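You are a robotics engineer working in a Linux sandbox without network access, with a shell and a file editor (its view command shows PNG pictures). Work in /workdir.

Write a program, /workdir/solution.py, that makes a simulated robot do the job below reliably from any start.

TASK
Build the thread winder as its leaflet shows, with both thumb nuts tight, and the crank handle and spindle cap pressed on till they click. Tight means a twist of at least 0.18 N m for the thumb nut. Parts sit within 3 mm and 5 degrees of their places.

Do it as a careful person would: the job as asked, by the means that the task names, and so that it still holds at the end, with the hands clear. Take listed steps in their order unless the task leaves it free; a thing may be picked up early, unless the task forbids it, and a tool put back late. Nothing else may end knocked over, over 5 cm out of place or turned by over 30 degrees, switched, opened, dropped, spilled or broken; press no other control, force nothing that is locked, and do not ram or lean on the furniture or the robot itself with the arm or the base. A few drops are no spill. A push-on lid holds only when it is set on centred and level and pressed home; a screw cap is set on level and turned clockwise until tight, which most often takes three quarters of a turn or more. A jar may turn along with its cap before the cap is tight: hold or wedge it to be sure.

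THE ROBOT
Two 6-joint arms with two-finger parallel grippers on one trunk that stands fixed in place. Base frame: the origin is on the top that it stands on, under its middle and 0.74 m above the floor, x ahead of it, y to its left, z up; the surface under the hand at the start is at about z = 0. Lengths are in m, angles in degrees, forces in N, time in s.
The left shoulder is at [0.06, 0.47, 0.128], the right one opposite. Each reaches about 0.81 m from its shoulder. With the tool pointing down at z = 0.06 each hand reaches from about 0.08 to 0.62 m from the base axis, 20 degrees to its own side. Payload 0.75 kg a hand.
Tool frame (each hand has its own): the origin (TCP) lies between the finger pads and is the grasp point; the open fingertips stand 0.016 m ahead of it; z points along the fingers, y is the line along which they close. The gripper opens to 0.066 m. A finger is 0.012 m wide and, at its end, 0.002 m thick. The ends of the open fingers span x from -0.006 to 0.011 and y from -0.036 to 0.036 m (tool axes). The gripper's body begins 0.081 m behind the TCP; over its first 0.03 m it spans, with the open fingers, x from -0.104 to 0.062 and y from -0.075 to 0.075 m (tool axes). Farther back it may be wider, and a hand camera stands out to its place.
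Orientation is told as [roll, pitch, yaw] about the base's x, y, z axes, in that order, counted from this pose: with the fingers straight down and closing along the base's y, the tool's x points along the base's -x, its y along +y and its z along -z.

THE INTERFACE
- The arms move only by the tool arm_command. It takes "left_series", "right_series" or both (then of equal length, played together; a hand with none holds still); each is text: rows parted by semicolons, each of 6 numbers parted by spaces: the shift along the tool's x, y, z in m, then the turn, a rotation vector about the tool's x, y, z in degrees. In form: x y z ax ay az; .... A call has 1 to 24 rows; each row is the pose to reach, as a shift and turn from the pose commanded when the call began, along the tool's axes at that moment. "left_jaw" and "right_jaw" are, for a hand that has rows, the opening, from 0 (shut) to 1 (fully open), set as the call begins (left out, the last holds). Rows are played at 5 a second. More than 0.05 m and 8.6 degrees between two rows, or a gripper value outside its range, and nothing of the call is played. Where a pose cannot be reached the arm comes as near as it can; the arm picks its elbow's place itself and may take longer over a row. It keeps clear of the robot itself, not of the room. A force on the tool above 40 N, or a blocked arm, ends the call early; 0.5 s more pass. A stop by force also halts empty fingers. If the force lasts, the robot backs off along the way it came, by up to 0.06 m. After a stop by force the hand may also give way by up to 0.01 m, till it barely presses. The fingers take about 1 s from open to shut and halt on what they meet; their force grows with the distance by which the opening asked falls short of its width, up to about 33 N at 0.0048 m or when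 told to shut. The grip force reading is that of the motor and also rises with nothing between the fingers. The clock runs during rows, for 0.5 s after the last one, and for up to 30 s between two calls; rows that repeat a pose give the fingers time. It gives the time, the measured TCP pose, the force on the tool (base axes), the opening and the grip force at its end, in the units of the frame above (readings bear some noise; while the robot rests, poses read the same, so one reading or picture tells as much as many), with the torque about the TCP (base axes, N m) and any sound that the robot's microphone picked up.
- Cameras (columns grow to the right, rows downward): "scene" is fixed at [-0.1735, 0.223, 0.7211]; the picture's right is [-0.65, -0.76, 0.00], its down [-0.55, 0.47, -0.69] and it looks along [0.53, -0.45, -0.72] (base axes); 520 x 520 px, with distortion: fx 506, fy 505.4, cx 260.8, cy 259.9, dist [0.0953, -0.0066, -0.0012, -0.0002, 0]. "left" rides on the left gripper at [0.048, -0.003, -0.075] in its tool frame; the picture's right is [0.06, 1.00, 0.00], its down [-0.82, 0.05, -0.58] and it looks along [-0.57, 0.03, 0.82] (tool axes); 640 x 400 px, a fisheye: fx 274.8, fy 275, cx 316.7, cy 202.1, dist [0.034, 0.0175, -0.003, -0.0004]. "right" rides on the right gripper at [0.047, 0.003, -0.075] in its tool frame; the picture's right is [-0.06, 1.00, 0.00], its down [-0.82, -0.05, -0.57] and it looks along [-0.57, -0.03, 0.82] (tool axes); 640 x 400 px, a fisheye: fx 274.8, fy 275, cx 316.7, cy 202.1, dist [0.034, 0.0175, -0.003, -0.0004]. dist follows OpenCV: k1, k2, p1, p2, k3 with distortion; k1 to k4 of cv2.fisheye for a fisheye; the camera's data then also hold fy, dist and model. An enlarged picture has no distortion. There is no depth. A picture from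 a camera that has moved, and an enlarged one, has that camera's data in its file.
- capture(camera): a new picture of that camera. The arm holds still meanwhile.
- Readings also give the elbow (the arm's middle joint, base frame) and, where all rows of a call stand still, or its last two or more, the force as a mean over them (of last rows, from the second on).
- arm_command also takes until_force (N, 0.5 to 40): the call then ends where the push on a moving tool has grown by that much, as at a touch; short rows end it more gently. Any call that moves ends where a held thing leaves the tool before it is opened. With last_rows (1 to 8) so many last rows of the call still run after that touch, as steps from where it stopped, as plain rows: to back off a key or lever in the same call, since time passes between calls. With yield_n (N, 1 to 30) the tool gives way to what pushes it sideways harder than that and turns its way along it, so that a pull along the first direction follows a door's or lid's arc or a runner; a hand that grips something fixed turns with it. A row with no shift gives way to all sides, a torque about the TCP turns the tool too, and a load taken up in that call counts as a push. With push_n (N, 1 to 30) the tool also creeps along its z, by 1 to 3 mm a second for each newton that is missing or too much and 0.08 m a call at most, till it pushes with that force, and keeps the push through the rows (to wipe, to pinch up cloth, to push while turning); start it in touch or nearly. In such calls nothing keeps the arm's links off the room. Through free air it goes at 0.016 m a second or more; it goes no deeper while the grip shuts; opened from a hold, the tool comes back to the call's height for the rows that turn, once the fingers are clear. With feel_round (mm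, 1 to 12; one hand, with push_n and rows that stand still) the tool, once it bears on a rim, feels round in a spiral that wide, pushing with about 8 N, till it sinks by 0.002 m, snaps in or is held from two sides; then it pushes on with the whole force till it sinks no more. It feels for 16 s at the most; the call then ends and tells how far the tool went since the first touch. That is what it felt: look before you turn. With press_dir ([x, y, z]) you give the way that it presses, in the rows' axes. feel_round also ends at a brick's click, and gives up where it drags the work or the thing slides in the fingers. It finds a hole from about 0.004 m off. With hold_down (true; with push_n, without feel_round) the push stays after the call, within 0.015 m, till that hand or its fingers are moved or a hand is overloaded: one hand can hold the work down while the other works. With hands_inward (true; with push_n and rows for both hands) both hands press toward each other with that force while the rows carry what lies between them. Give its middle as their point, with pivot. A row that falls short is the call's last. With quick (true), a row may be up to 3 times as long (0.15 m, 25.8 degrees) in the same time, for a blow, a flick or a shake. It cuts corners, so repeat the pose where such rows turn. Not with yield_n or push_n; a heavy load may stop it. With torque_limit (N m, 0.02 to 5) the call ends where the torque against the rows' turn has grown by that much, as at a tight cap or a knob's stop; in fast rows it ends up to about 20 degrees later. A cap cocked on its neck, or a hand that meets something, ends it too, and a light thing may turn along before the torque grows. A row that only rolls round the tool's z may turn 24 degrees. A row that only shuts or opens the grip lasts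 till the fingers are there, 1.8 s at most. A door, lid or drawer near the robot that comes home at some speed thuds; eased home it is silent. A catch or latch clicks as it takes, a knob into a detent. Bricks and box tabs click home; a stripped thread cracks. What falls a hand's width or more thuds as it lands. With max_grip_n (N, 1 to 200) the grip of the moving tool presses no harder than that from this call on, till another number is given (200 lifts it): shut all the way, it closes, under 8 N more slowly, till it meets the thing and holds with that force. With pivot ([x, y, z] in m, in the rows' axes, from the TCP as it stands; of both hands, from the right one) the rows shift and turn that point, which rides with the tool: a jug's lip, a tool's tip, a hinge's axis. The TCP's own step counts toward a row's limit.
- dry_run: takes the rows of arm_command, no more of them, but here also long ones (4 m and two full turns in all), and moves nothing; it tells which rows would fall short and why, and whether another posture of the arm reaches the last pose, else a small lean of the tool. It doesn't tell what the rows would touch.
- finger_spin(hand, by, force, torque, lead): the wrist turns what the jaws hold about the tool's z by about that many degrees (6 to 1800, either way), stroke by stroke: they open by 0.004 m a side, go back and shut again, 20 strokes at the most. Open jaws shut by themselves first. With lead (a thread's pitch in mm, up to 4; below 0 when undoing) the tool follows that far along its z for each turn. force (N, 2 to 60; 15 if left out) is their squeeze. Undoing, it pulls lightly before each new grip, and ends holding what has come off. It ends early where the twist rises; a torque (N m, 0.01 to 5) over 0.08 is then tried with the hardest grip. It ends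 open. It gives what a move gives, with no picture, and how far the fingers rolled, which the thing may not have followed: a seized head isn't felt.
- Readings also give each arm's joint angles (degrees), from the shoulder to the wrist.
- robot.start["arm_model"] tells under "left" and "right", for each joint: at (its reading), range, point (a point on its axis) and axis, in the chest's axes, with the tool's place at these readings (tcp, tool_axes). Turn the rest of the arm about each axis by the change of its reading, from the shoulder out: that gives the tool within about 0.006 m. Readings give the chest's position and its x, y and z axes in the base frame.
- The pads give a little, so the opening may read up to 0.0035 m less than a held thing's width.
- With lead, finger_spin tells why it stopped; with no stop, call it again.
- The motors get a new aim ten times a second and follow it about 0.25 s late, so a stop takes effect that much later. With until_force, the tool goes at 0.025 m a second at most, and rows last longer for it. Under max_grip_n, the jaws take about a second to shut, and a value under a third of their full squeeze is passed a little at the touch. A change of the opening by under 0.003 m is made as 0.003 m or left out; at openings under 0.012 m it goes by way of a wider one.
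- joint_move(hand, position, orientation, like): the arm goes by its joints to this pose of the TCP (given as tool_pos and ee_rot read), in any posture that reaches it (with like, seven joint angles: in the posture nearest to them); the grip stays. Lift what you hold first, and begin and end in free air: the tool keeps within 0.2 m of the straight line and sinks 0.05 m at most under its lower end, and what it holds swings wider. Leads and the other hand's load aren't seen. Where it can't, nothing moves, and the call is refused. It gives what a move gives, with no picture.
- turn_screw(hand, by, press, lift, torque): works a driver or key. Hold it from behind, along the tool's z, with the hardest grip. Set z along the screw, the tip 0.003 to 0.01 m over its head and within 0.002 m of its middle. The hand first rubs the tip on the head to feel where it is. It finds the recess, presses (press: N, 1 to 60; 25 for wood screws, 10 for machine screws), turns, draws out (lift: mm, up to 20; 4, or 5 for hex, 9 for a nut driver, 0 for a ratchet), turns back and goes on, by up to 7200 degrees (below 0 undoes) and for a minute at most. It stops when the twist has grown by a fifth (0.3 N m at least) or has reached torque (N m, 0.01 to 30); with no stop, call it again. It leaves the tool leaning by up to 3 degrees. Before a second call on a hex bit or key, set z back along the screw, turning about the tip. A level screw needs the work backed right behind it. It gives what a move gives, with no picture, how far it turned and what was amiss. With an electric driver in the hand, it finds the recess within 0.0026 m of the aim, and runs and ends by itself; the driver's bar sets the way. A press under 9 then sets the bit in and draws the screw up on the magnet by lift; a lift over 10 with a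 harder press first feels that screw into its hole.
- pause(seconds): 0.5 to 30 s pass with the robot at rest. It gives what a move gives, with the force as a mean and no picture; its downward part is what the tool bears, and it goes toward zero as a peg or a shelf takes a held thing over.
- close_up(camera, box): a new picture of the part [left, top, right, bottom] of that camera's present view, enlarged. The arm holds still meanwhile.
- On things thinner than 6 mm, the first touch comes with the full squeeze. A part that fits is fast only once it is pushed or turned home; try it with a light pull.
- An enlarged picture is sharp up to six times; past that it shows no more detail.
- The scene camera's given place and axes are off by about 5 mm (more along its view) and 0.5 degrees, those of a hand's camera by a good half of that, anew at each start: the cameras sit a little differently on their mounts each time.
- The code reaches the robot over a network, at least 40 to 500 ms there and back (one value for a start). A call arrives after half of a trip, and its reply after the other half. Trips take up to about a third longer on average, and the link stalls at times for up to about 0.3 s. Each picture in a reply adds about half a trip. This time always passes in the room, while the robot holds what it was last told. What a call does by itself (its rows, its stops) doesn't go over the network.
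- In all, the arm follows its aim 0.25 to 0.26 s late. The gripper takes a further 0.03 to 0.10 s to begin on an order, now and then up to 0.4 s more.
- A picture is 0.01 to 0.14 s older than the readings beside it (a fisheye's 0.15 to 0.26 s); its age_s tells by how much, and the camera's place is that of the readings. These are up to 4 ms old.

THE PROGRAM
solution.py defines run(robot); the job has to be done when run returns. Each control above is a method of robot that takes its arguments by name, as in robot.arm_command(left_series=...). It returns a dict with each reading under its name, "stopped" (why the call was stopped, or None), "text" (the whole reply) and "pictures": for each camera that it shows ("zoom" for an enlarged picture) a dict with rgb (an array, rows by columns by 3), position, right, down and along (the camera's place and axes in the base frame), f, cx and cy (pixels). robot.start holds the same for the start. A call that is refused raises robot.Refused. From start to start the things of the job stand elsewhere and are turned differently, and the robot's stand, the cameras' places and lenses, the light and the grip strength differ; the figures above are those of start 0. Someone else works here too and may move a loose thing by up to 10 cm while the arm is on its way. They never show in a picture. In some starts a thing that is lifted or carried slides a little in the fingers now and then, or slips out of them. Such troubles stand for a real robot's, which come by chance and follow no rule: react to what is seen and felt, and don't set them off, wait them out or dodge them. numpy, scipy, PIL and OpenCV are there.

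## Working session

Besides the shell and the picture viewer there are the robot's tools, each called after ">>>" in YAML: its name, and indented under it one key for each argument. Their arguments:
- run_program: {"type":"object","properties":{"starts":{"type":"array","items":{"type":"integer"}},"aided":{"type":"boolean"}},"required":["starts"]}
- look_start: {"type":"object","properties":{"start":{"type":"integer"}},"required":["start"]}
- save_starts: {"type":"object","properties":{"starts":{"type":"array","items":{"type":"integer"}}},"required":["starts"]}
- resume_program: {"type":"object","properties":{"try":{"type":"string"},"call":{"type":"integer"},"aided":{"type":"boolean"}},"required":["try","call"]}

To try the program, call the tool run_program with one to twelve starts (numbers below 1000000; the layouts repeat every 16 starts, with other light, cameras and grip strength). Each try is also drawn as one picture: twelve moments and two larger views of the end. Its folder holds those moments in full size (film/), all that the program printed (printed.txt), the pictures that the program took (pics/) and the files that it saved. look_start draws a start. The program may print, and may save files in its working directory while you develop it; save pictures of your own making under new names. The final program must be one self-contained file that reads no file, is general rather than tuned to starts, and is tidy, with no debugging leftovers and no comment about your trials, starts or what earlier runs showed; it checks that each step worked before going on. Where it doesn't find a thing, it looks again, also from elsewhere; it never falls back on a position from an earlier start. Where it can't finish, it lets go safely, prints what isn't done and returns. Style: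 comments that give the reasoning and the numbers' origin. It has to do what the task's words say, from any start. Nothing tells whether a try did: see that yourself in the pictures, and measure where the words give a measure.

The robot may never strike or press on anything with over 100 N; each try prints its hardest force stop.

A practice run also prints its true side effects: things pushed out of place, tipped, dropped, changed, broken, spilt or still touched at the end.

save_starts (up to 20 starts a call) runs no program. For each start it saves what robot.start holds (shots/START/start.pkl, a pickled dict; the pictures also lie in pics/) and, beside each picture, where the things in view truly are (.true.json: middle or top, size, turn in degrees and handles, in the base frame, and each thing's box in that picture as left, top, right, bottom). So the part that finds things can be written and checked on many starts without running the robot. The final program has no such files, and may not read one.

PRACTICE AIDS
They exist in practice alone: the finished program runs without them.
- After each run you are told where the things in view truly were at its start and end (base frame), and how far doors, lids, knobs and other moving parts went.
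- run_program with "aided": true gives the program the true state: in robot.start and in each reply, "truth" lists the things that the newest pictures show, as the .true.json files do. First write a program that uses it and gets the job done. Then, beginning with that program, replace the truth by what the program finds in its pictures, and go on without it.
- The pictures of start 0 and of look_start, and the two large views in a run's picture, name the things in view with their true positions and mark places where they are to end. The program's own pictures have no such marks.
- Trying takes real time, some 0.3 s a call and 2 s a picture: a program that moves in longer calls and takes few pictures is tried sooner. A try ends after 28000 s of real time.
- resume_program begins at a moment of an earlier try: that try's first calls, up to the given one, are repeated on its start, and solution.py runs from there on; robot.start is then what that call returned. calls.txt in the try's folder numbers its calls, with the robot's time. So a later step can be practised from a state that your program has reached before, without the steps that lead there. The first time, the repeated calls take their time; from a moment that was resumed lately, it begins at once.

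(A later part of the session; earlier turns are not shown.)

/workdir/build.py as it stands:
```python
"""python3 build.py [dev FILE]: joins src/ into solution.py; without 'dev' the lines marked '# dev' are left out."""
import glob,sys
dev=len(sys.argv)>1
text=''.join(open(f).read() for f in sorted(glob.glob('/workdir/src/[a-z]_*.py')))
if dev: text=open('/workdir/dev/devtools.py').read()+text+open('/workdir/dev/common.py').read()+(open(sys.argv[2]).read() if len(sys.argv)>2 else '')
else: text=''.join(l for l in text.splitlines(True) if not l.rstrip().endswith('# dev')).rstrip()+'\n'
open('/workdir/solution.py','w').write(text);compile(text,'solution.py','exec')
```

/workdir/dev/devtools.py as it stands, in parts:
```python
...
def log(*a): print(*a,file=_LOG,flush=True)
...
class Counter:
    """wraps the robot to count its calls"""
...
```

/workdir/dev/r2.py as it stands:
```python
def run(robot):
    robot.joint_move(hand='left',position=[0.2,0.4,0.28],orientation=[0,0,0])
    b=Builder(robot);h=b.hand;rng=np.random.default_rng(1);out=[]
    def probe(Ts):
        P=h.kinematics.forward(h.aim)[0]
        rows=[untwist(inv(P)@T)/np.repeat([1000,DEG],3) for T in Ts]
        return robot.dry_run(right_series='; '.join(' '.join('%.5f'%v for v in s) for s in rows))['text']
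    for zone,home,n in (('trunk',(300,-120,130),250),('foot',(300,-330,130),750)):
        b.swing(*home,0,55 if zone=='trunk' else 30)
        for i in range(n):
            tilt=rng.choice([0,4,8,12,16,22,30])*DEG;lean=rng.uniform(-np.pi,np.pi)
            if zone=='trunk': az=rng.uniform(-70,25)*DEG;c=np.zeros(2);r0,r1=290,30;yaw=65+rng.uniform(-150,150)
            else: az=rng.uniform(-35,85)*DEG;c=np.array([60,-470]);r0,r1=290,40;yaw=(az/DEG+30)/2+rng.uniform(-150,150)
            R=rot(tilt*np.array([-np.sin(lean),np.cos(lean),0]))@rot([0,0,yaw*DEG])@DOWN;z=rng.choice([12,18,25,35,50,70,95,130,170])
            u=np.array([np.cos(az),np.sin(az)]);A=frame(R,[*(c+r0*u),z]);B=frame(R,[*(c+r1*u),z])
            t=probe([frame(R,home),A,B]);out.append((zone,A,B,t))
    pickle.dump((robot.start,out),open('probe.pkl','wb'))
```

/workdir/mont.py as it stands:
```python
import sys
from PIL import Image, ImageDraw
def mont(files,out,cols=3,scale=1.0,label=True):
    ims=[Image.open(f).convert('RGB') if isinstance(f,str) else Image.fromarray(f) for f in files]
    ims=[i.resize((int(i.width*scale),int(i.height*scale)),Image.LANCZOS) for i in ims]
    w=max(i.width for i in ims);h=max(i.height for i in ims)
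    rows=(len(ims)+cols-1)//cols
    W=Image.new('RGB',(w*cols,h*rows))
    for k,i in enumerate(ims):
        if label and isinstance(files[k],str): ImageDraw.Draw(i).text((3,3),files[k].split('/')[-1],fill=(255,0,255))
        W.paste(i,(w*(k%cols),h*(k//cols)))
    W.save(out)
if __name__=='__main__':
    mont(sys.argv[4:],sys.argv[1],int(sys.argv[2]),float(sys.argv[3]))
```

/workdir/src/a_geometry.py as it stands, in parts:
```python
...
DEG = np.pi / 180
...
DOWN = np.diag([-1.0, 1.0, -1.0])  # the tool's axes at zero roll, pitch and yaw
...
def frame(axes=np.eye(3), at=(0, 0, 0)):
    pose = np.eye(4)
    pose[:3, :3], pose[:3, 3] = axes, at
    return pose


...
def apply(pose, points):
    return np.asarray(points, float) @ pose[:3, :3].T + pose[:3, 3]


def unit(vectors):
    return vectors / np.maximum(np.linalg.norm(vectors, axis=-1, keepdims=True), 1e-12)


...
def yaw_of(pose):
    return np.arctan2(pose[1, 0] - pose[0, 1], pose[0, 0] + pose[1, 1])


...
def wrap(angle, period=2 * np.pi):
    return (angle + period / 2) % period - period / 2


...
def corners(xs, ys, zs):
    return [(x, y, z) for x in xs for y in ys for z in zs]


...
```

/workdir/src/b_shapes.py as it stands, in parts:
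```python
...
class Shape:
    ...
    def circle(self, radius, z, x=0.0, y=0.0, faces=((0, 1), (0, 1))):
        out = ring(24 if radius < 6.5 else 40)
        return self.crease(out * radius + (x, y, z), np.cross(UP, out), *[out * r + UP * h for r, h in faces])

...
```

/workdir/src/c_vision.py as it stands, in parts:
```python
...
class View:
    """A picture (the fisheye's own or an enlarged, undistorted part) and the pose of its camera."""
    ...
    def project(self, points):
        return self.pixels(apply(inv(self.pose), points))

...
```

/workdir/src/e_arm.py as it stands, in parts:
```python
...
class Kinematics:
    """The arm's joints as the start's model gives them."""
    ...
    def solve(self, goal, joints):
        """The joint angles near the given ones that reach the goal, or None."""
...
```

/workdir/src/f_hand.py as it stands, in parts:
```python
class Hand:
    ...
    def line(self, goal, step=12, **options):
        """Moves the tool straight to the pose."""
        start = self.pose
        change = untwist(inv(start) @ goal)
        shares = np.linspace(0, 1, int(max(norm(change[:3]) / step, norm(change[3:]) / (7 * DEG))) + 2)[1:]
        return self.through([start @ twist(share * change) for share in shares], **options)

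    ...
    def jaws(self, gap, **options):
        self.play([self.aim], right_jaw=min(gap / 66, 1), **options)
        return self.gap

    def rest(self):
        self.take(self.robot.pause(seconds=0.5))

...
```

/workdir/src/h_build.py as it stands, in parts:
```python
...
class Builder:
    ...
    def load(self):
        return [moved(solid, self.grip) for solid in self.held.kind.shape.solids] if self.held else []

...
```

```bash
cd /workdir; cp runs/033_start0/probe.pkl dev/probe2.pkl; cat > dev/selfc.py <<'E'
exec(open('/workdir/dev/load.py').read())
import re,collections
data=[];why=collections.Counter()
for f in ('dev/probe.pkl','dev/probe2.pkl'):
    st,out=pickle.load(open('/workdir/'+f,'rb'));K=Kinematics(st,'right')
    for zone,A,B,t in out:
        m=re.match(r"right hand would fall short: row 3 \(row 3: (.*?); short by ([\d.]+) m and ([\d.]+) deg",t)
        if not m: why[zone,'other '+t[29:60]]+=1;continue
        why[zone,m[1]]+=1
        if float(m[3])>0.5: continue
        P=B.copy();P[:3,3]+=unit(A[:3,3]-B[:3,3])*float(m[2])*1000
        dx,dy,_=apply(P,(0,0,-200))-K.points[0];be=np.arctan2(dy,dx)
        q=K.solve(P,np.array([be,0.5,1.1,0,1.6,wrap(be-yaw_of(P@frame(DOWN)))]))
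        data.append((zone,m[1],P,q))
E
python3 - <<'E'
exec(open('/workdir/dev/selfc.py').read())
for k,v in why.most_common(14): print(k,v)
print(K.points,K.axes)
import matplotlib;matplotlib.use('Agg');import matplotlib.pyplot as plt
D=[d for d in data if d[0]=='foot' and 'body' in d[1]]
fig,ax=plt.subplots(2,3,figsize=(18,11));ax=ax.ravel()
r=np.array([np.hypot(*(d[2][:2,3]-(60,-470))) for d in D]);z=np.array([d[2][2,3] for d in D])
u=np.array([np.r_[unit(d[2][:2,3]-(60,-470)),0] for d in D])
lean=np.array([np.arcsin(-d[2][:3,2]@uu)/DEG for d,uu in zip(D,u)])
side=np.array([np.arctan2(-uu@d[2][:3,1],-uu@d[2][:3,0])/DEG for d,uu in zip(D,u)])
plt.colorbar(ax[0].scatter(lean,r,c=z,s=10,cmap='jet'));ax[0].set_xlabel('lean out')
m=abs(lean)<5;plt.colorbar(ax[1].scatter(side[m],r[m],c=z[m],s=14,cmap='jet'));ax[1].set_xlabel('side facing the shoulder, |lean|<5')
m=lean<-5;plt.colorbar(ax[2].scatter(side[m],r[m],c=lean[m],s=14,cmap='jet'));ax[2].set_xlabel('side, lean<-5')
for a,b in zip(ax[3:],(-40,-95,-180)):
    P=np.array([apply(d[2],(0,0,b)) for d in D]);plt.colorbar(a.scatter(np.hypot(*(P[:,:2]-(60,-470)).T),P[:,2],c=abs(side),s=10,cmap='jet'));a.set_title(str(b))
plt.tight_layout();plt.savefig('/tmp/a.png',dpi=80)
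E
```

```text
('foot', "the arm would meet the robot's body") 940
('trunk', "the arm would meet the robot's body") 337
('foot', 'other row 2, 3 (row 2: the arm would ') 70
('trunk', 'other row 2, 3 (row 2: the arm is str') 25
('foot', 'other row 2, 3 (row 2: joint 6 at its') 24
('foot', 'other ') 18
('trunk', 'other row 2, 3 (row 2: joint 2 at its') 17
('trunk', 'other row 2, 3 (row 2: the arm would ') 16
('trunk', 'other row 2, 3 (row 2: joint 5 at its') 11
('foot', 'joint 6 at its end (1 is at the shoulder)') 9
('foot', 'other row 1, 2, 3 (row 1: joint 6 at ') 7
('trunk', 'other row 2, 3 (row 2: joint 2, 5 at ') 2
('trunk', 'joint 6 at its end (1 is at the shoulder)') 2
('foot', "the arm can't take that pose from this posture") 1
[[  60.1 -470.1   80. ]
 [  60.1 -470.1  128. ]
 [  75.2 -462.   433.4]
 [ 243.7 -371.5  492.2]
 [ 327.9 -326.3  521.6]
 [ 326.1 -327.2  416.8]] [[ 0.    0.    1.  ]
 [-0.47  0.88  0.  ]
 [-0.47  0.88  0.  ]
 [ 0.84  0.45  0.29]
 [-0.47  0.88  0.  ]
 [-0.02 -0.01 -1.  ]]Traceback (most recent call last):
  File "<stdin>", line 4, in <module>
ModuleNotFoundError: No module named 'matplotlib'
```

View /tmp/a.png

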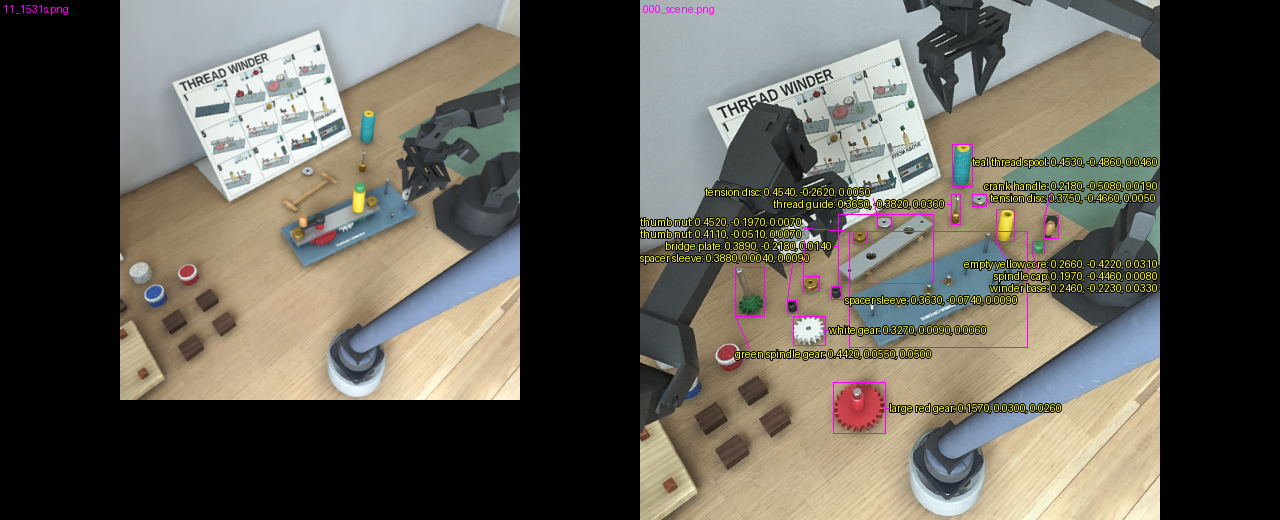

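```bash
cd /workdir && cat >> dev/load.py <<'E'
def scatter(x,y,c=None,title='',size=(520,400),rad=2):
    x,y=np.asarray(x,float),np.asarray(y,float);c=np.zeros(len(x)) if c is None else np.asarray(c,float)
    W,H=size;img=np.full((H,W,3),255,np.uint8)
    def ticks(a,b):
        s=10**np.floor(np.log10((b-a+1e-9)/4));s*=[k for k in (1,2,5,10) if (b-a)/(s*k)<9][0];return np.arange(np.ceil(a/s)*s,b+1e-9,s)
    X=lambda v:int(45+(v-x.min())/(np.ptp(x)+1e-9)*(W-60));Y=lambda v:int(H-25-(v-y.min())/(np.ptp(y)+1e-9)*(H-50))
    for t in ticks(x.min(),x.max()): cv2.line(img,(X(t),20),(X(t),H-20),(225,225,225));cv2.putText(img,'%g'%round(t,4),(X(t)-10,H-6),0,0.38,(0,0,0))
    for t in ticks(y.min(),y.max()): cv2.line(img,(40,Y(t)),(W,Y(t)),(225,225,225));cv2.putText(img,'%g'%round(t,4),(2,Y(t)+4),0,0.38,(0,0,0))
    col=cv2.applyColorMap(np.uint8(255*(c-c.min())/(np.ptp(c)+1e-9))[:,None],cv2.COLORMAP_JET)[:,0,::-1]
    for a,b,k in zip(x,y,col): cv2.circle(img,(X(a),Y(b)),rad,tuple(int(v) for v in k),-1,cv2.LINE_AA)
    cv2.putText(img,title+' (blue %.3g..red %.3g)'%(c.min(),c.max()),(45,13),0,0.42,(0,0,0));return img
E
rm /tmp/a.png; python3 - <<'E'
exec(open('/workdir/dev/selfc.py').read())
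D=[d for d in data if d[0]=='foot' and 'body' in d[1]]
r=np.array([np.hypot(*(d[2][:2,3]-(60,-470))) for d in D]);z=np.array([d[2][2,3] for d in D])
u=np.array([np.r_[unit(d[2][:2,3]-(60,-470)),0] for d in D])
lean=np.array([np.arcsin(-d[2][:3,2]@uu)/DEG for d,uu in zip(D,u)])
side=np.array([np.arctan2(-uu@d[2][:3,1],-uu@d[2][:3,0])/DEG for d,uu in zip(D,u)])
I=[scatter(lean,r,z,'r vs lean out, z')]
m=abs(lean)<5;I.append(scatter(side[m],r[m],z[m],'r vs side facing shoulder |lean|<5, z'))
m=lean<-5;I.append(scatter(side[m],r[m],lean[m],'lean<-5, lean'))
for b in (-40,-95,-180):
    P=np.array([apply(d[2],(0,0,b)) for d in D]);I.append(scatter(np.hypot(*(P[:,:2]-(60,-470)).T),P[:,2],abs(side),'point %d'%b))
mont(I,'/tmp/a.png',3)
E
```

```text
(no output)
```

View /tmp/a.png

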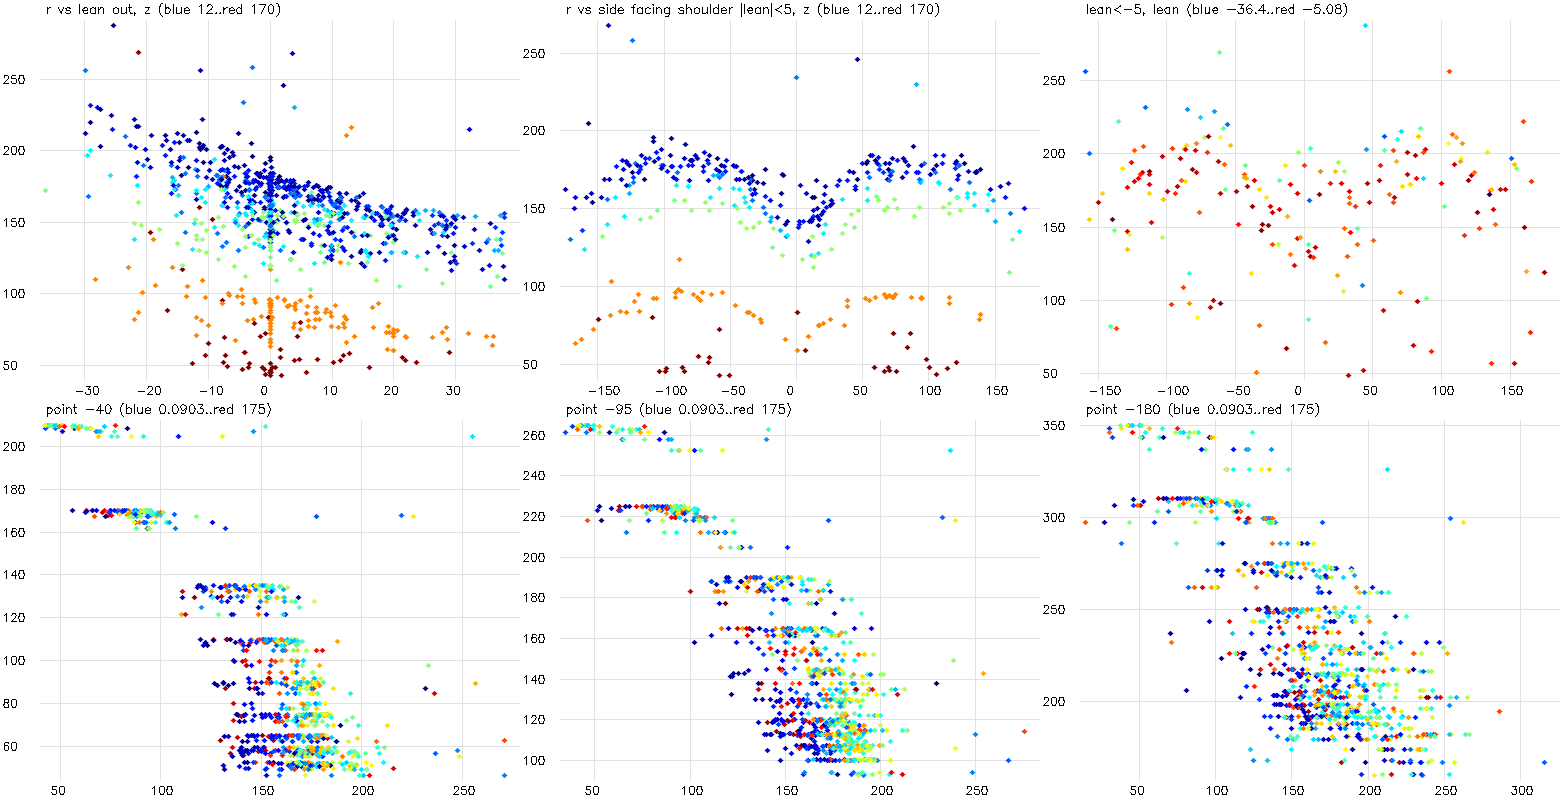

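```bash
cd /workdir && python3 - <<'E'
s=open('dev/r2.py').read()
s=s.replace("(('trunk',(300,-120,130),250),('foot',(300,-330,130),750))","(('foot',(300,-330,130),450),)").replace("default_rng(1)","default_rng(2)").replace("        for i in range(n):","        h.jaws(26);h.rest()\n        for i in range(n):").replace("[12,18,25,35,50,70,95,130,170]","[12,18,25,35,50,70,95,110]")
open('dev/r2.py','w').write(s)
E
python3 build.py dev dev/r2.py; python3 - <<'E'
exec(open('/workdir/dev/selfc.py').read())
for d in data:
    r=np.hypot(*(d[2][:2,3]-(60,-470)))
    if d[0]=='foot' and 'body' in d[1] and r>225: print(d[2][:3,3],d[2][:3,2],None if d[3] is None else d[3]/DEG)
E
```

```text
[ 178.77 -229.76   25.  ] [ 0.27 -0.21 -0.94] [ 77.16   3.13 131.72 -22.19  55.65 170.16]
[ 170.34 -268.2    60.  ] [ 0.26 -0.22 -0.94] [ 76.77  -8.05 136.3  -20.17  62.59 -63.37]
[ 159.07 -231.78   50.  ] [ 0.21 -0.03 -0.98] [ 76.67  -7.91 136.7  -15.37  51.29 142.53]
[ 213.58 -265.18   50.  ] [ 0.26  0.43 -0.87] [ 49.69 -23.08 156.02  14.69  17.87 144.03]
[ 185.88 -247.08   18.  ] [ 0.37  0.01 -0.93] [ 77.02  -5.12 144.87 -34.62  39.7  -64.63]
[ 234.81 -322.07   18.  ] [ 0.48  0.15 -0.87] [ 56.   -18.17 161.48 -56.72  21.81 128.65]
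[ 128.13 -233.62   18.  ] [ 0.04 -0.05 -1.  ] [ 76.59  -3.07 138.44  -4.44  47.13 -40.15]
[ 182.75 -270.78   50.  ] [ 0.35 -0.13 -0.93] [ 76.9  -10.08 141.54 -27.14  54.57  35.14]
[ 192.13 -214.1    12.  ] [ 0.43  0.26 -0.87] [ 77.    -4.1  149.36 -60.05  24.25  19.44]
[ 252.85 -341.02   35.  ] [ 0.34  0.37 -0.87] [ 23.87 -24.31 160.89  37.42  19.27  74.48]
[ 204.62 -243.19  170.  ] [ 0.48  0.12 -0.87] [ 76.74 -26.58 132.04 -29.82  63.12  88.09]
[ 263.22 -577.7    25.  ] [ 0.5  -0.06 -0.87] [-42.46 -20.53 161.12  50.97  21.86  27.86]
```

>>> run_program:
  starts: [0]
  aided: true

```text
start 0: the program ran to its end; ended at 45 s after 455 calls; force stops 0; side effects: none; picture: runs/034_start0/film.png
truly, at the start (base frame, m): winder base middle [0.246, -0.223, 0.033], turned -101.0 degrees; large red gear middle [0.157, 0.03, 0.026], turned -95.0 degrees; white gear middle [0.327, 0.009, 0.006], turned -65.0 degrees; green spindle gear middle [0.442, 0.055, 0.05], turned -77.0 degrees; bridge plate middle [0.389, -0.218, 0.014], turned -87.0 degrees; spacer sleeve middle [0.363, -0.074, 0.009], turned -73.0 degrees; spacer sleeve middle [0.388, 0.004, 0.009], turned -67.0 degrees; empty yellow core middle [0.266, -0.422, 0.031], turned -99.0 degrees; thread guide middle [0.365, -0.382, 0.036], turned -119.0 degrees; tension disc middle [0.454, -0.262, 0.005], turned -91.0 degrees; tension disc middle [0.375, -0.466, 0.005], turned -123.0 degrees; teal thread spool middle [0.453, -0.486, 0.046], turned -101.0 degrees; thumb nut middle [0.411, -0.051, 0.007], turned 81.0 degrees; thumb nut middle [0.452, -0.197, 0.007], turned 90.0 degrees; crank handle middle [0.218, -0.508, 0.019], turned -63.0 degrees; spindle cap middle [0.197, -0.446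, 0.008], turned 109.0 degrees
truly, at the end (base frame, m): winder base middle [0.246, -0.223, 0.033], turned -101.0 degrees; large red gear middle [0.157, 0.03, 0.026], turned -95.0 degrees; white gear middle [0.327, 0.009, 0.006], turned -65.0 degrees; green spindle gear middle [0.442, 0.055, 0.05], turned -77.0 degrees; bridge plate middle [0.389, -0.218, 0.014], turned -87.0 degrees; spacer sleeve middle [0.363, -0.074, 0.009], turned -73.0 degrees; spacer sleeve middle [0.388, 0.004, 0.009], turned -67.0 degrees; empty yellow core middle [0.266, -0.422, 0.031], turned -99.0 degrees; thread guide middle [0.365, -0.382, 0.036], turned -119.0 degrees; tension disc middle [0.454, -0.262, 0.005], turned -91.0 degrees; tension disc middle [0.375, -0.466, 0.005], turned -123.0 degrees; teal thread spool middle [0.453, -0.486, 0.046], turned -101.0 degrees; thumb nut middle [0.411, -0.051, 0.007], turned 81.0 degrees; thumb nut middle [0.452, -0.197, 0.007], turned 90.0 degrees; crank handle middle [0.218, -0.508, 0.019], turned -63.0 degrees; spindle cap middle [0.197, -0.446, 0.008], turned 109.0 degrees
```

```bash
cd /workdir && cp runs/034_start0/probe.pkl dev/probe3.pkl && sed -i "s#for f in ('dev/probe.pkl','dev/probe2.pkl'):#for f in ('dev/probe.pkl','dev/probe2.pkl','dev/probe3.pkl'):#; s#data.append((zone,m\[1\],P,q))#data.append((zone,m[1],P,q,26 if '3' in f else 66))#" dev/selfc.py && rm /tmp/a.png; python3 - <<'E'
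exec(open('/workdir/dev/selfc.py').read())
I=[]
for gap in (66,26):
    D=[d for d in data if d[0]=='foot' and 'body' in d[1] and d[4]==gap and d[3] is not None and d[3][0]<76*DEG and d[3][2]<159*DEG and d[2][2,3]<115]
    r=np.array([np.hypot(*(d[2][:2,3]-(60,-470))) for d in D]);z=np.array([d[2][2,3] for d in D])
    u=np.array([np.r_[unit(d[2][:2,3]-(60,-470)),0] for d in D]);az=np.arctan2(u[:,1],u[:,0])/DEG
    lean=np.array([np.arcsin(-d[2][:3,2]@uu)/DEG for d,uu in zip(D,u)])
    side=np.array([np.arctan2(-uu@d[2][:3,1],-uu@d[2][:3,0])/DEG for d,uu in zip(D,u)])
    I.append(scatter(lean,r,z,'r vs lean out, z'))
    m=abs(lean)<3;I.append(scatter(side[m],r[m],z[m],'r vs side facing shoulder |lean|<3, z'))
    m=(abs(lean)<3)&(z<40)&(abs(abs(side)-90)<35);I.append(scatter(az[m],r[m],z[m],'r vs az'))
mont(I,'/tmp/a.png',3)
E
```

```text
(no output)
```

View /tmp/a.png

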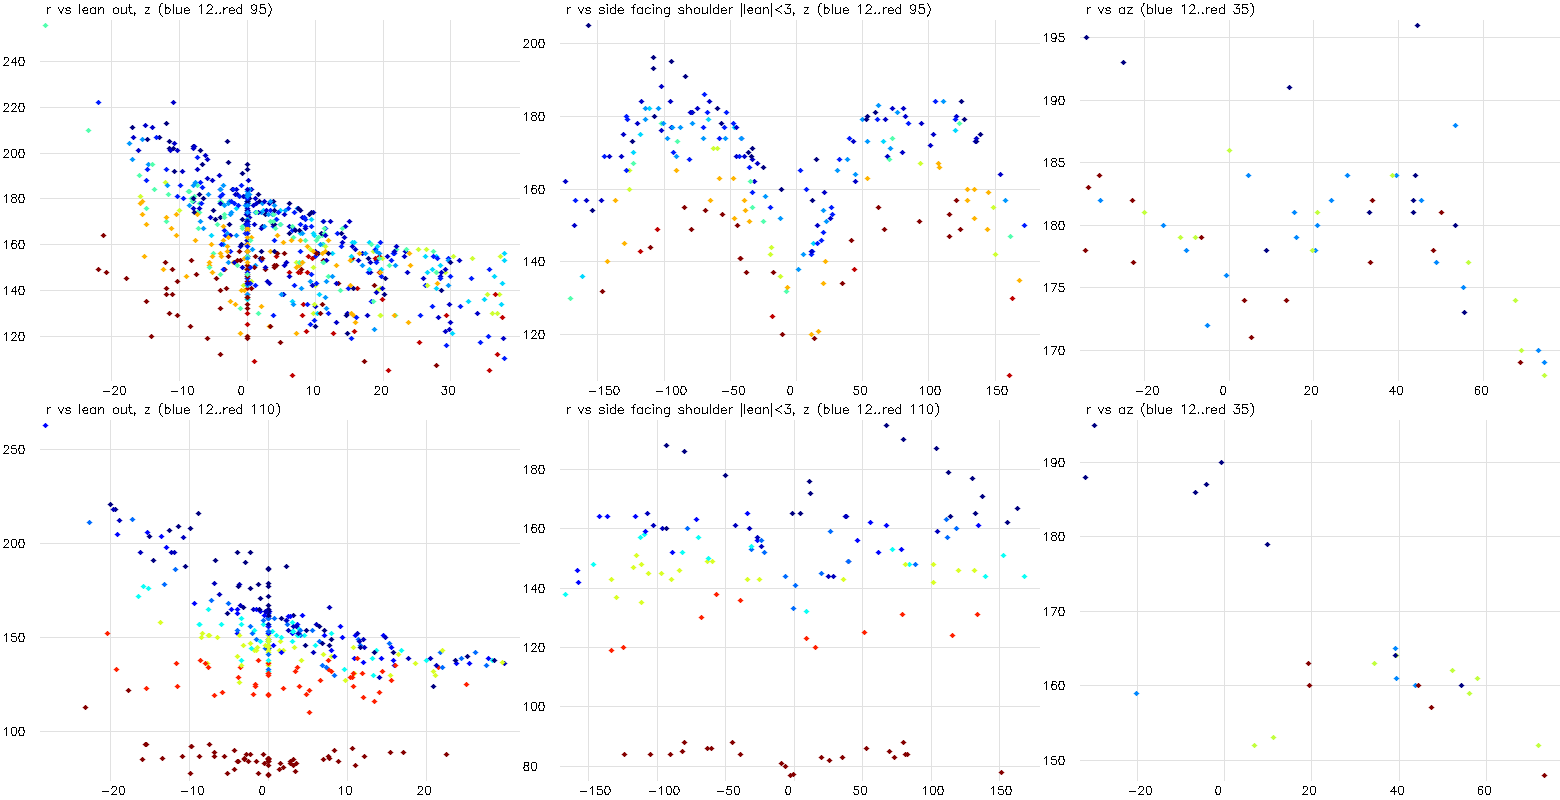

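```bash
cd /workdir && rm /tmp/a.png; python3 - <<'E'
exec(open('/workdir/dev/selfc.py').read())
from scipy.optimize import least_squares
D=[d for d in data if d[0]=='foot' and 'body' in d[1] and d[3] is not None and d[3][0]<76*DEG and d[3][2]<159*DEG and d[2][2,3]<115]
R=np.array([d[2][:3,:3] for d in D]);T=np.array([d[2][:3,3] for d in D])-(60,-470,0);G=np.array([d[4] for d in D])
names='a b c h fx0 fx0s fx1 fx1s fy fys bx0 bx1 by bz cx cz'.split()
p0=np.array([104,104,112,95, 0.5,.363,10.5,.25,2,.47, -104,62,75,-81,68,-62.])
def pts(p):
    a,b,c,h,fx0,fx0s,fx1,fx1s,fy,fys,bx0,bx1,by,bz,cx,cz=p
    back=np.arange(0,91,6.)
    F=np.array([[x,s,16-k,fy+fys*k] for k in back for x in (fx0-fx0s*k,fx1+fx1s*k) for s in (-1,1)])
    P=np.zeros((len(D),len(F),3));P[...,0]=F[:,0];P[...,2]=F[:,2];P[...,1]=F[:,1]*(G[:,None]/2+F[:,3])
    B=np.array([(x,y,bz) for x in np.linspace(-25,31,3) for y in (-by,by)]+[(x,y,bz) for x in np.linspace(bx0,-25,5) for y in (-20,20)]+[(cx,y,cz) for y in (-22,22)])
    return np.concatenate([P,np.broadcast_to(B,(len(D),)+B.shape)],1),len(F)
def dist(p,full=False):
    P,n=pts(p);W=np.einsum('nij,nkj->nki',R,P)+T[:,None];x,y,z=np.moveaxis(abs(W),2,0)
    d=np.max([x-p[0],y-p[1],(x+y)/2**.5-p[2],z-p[3]],axis=0)
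    return (d.min(1),d.argmin(1),n,W[np.arange(len(D)),d.argmin(1)]) if full else d.min(1)
sc=np.array([20,20,20,20,5,.2,5,.2,2,.2,20,20,20,10,20,20])
r=least_squares(lambda p:np.r_[dist(p),(p-p0)/sc],p0,loss='soft_l1',f_scale=2,x_scale=sc)
print(dict(zip(names,r.x.round(2))));d,k,n,W=dist(r.x,True);print(np.percentile(d,[1,5,25,50,75,95,99]))
u=unit(T*(1,1,0));lean=np.arcsin(-(R[:,:,2]*u).sum(1))/DEG;side=np.arctan2(-(R[:,:,1]*u).sum(1),-(R[:,:,0]*u).sum(1))/DEG
dd=np.clip(d,-15,15)
mont([scatter(side,dd,T[:,2],'res vs side, z'),scatter(lean,dd,T[:,2],'res vs lean'),scatter(np.arctan2(u[:,1],u[:,0])/DEG,dd,T[:,2],'vs az'),scatter(T[:,2],dd,G,'vs z, gap'),scatter(W[:,0],W[:,1],dd,'contact xy'),scatter(np.hypot(W[:,0],W[:,1]),W[:,2],k,'contact r z, k')],'/tmp/a.png',3)
E
```

```text
{'a': np.float64(114.27), 'b': np.float64(102.93), 'c': np.float64(119.58), 'h': np.float64(92.44), 'fx0': np.float64(2.76), 'fx0s': np.float64(0.36), 'fx1': np.float64(2.76), 'fx1s': np.float64(0.28), 'fy': np.float64(-0.98), 'fys': np.float64(0.3), 'bx0': np.float64(-101.55), 'bx1': np.float64(62.0), 'by': np.float64(68.31), 'bz': np.float64(-82.81), 'cx': np.float64(49.54), 'cz': np.float64(-78.21)}
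[-9.29 -5.33 -1.7   0.01  1.79  4.89  8.42]
```

View /tmp/a.png

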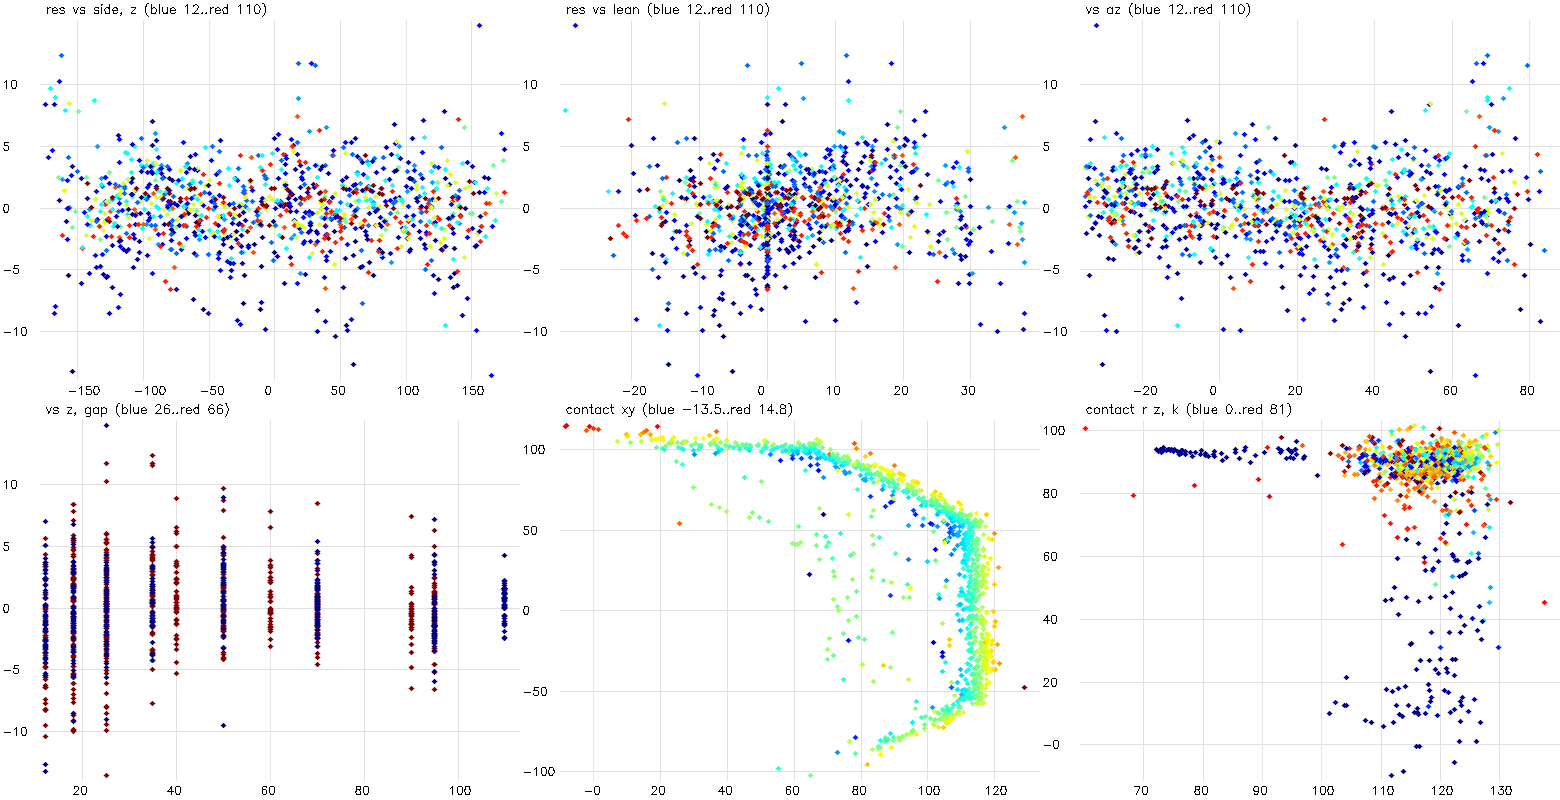

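```bash
cd /workdir
cat > dev/r2.py <<'E'
def run(robot):
    robot.joint_move(hand='left',position=[0.2,0.4,0.28],orientation=[0,0,0])
    robot.joint_move(hand='right',position=[0.3,-0.62,0.3],orientation=[0,0,-30])
    lens=View(robot.start['pictures']['scene']);out={'truth':robot.start['truth'],'scene':robot.start['pictures']['scene'],'zooms':[]}
    tiles=[((70,620),(-600,120))]+[((x,x+240),(y,y+260)) for x in (70,280) for y in (-600,-370,-140)]
    for xs,ys in tiles:
        p=lens.project(np.array(corners(xs,ys,(0,60))));mid=(p.min(0)+p.max(0))/2;half=min(np.ptp(p,axis=0).max()/2,259);mid=np.clip(mid,half,520-half)
        box=[int(v) for v in np.r_[mid-half,mid+half]];r=robot.close_up(camera='scene',box=box);out['zooms'].append(r['pictures']['zoom']);log(box,r['pictures']['zoom']['rgb'].shape)
    out['truth2']=r.get('truth')
    pickle.dump(out,open('scene.pkl','wb'))
E
python3 build.py dev dev/r2.py
```

```text
(no output)
```

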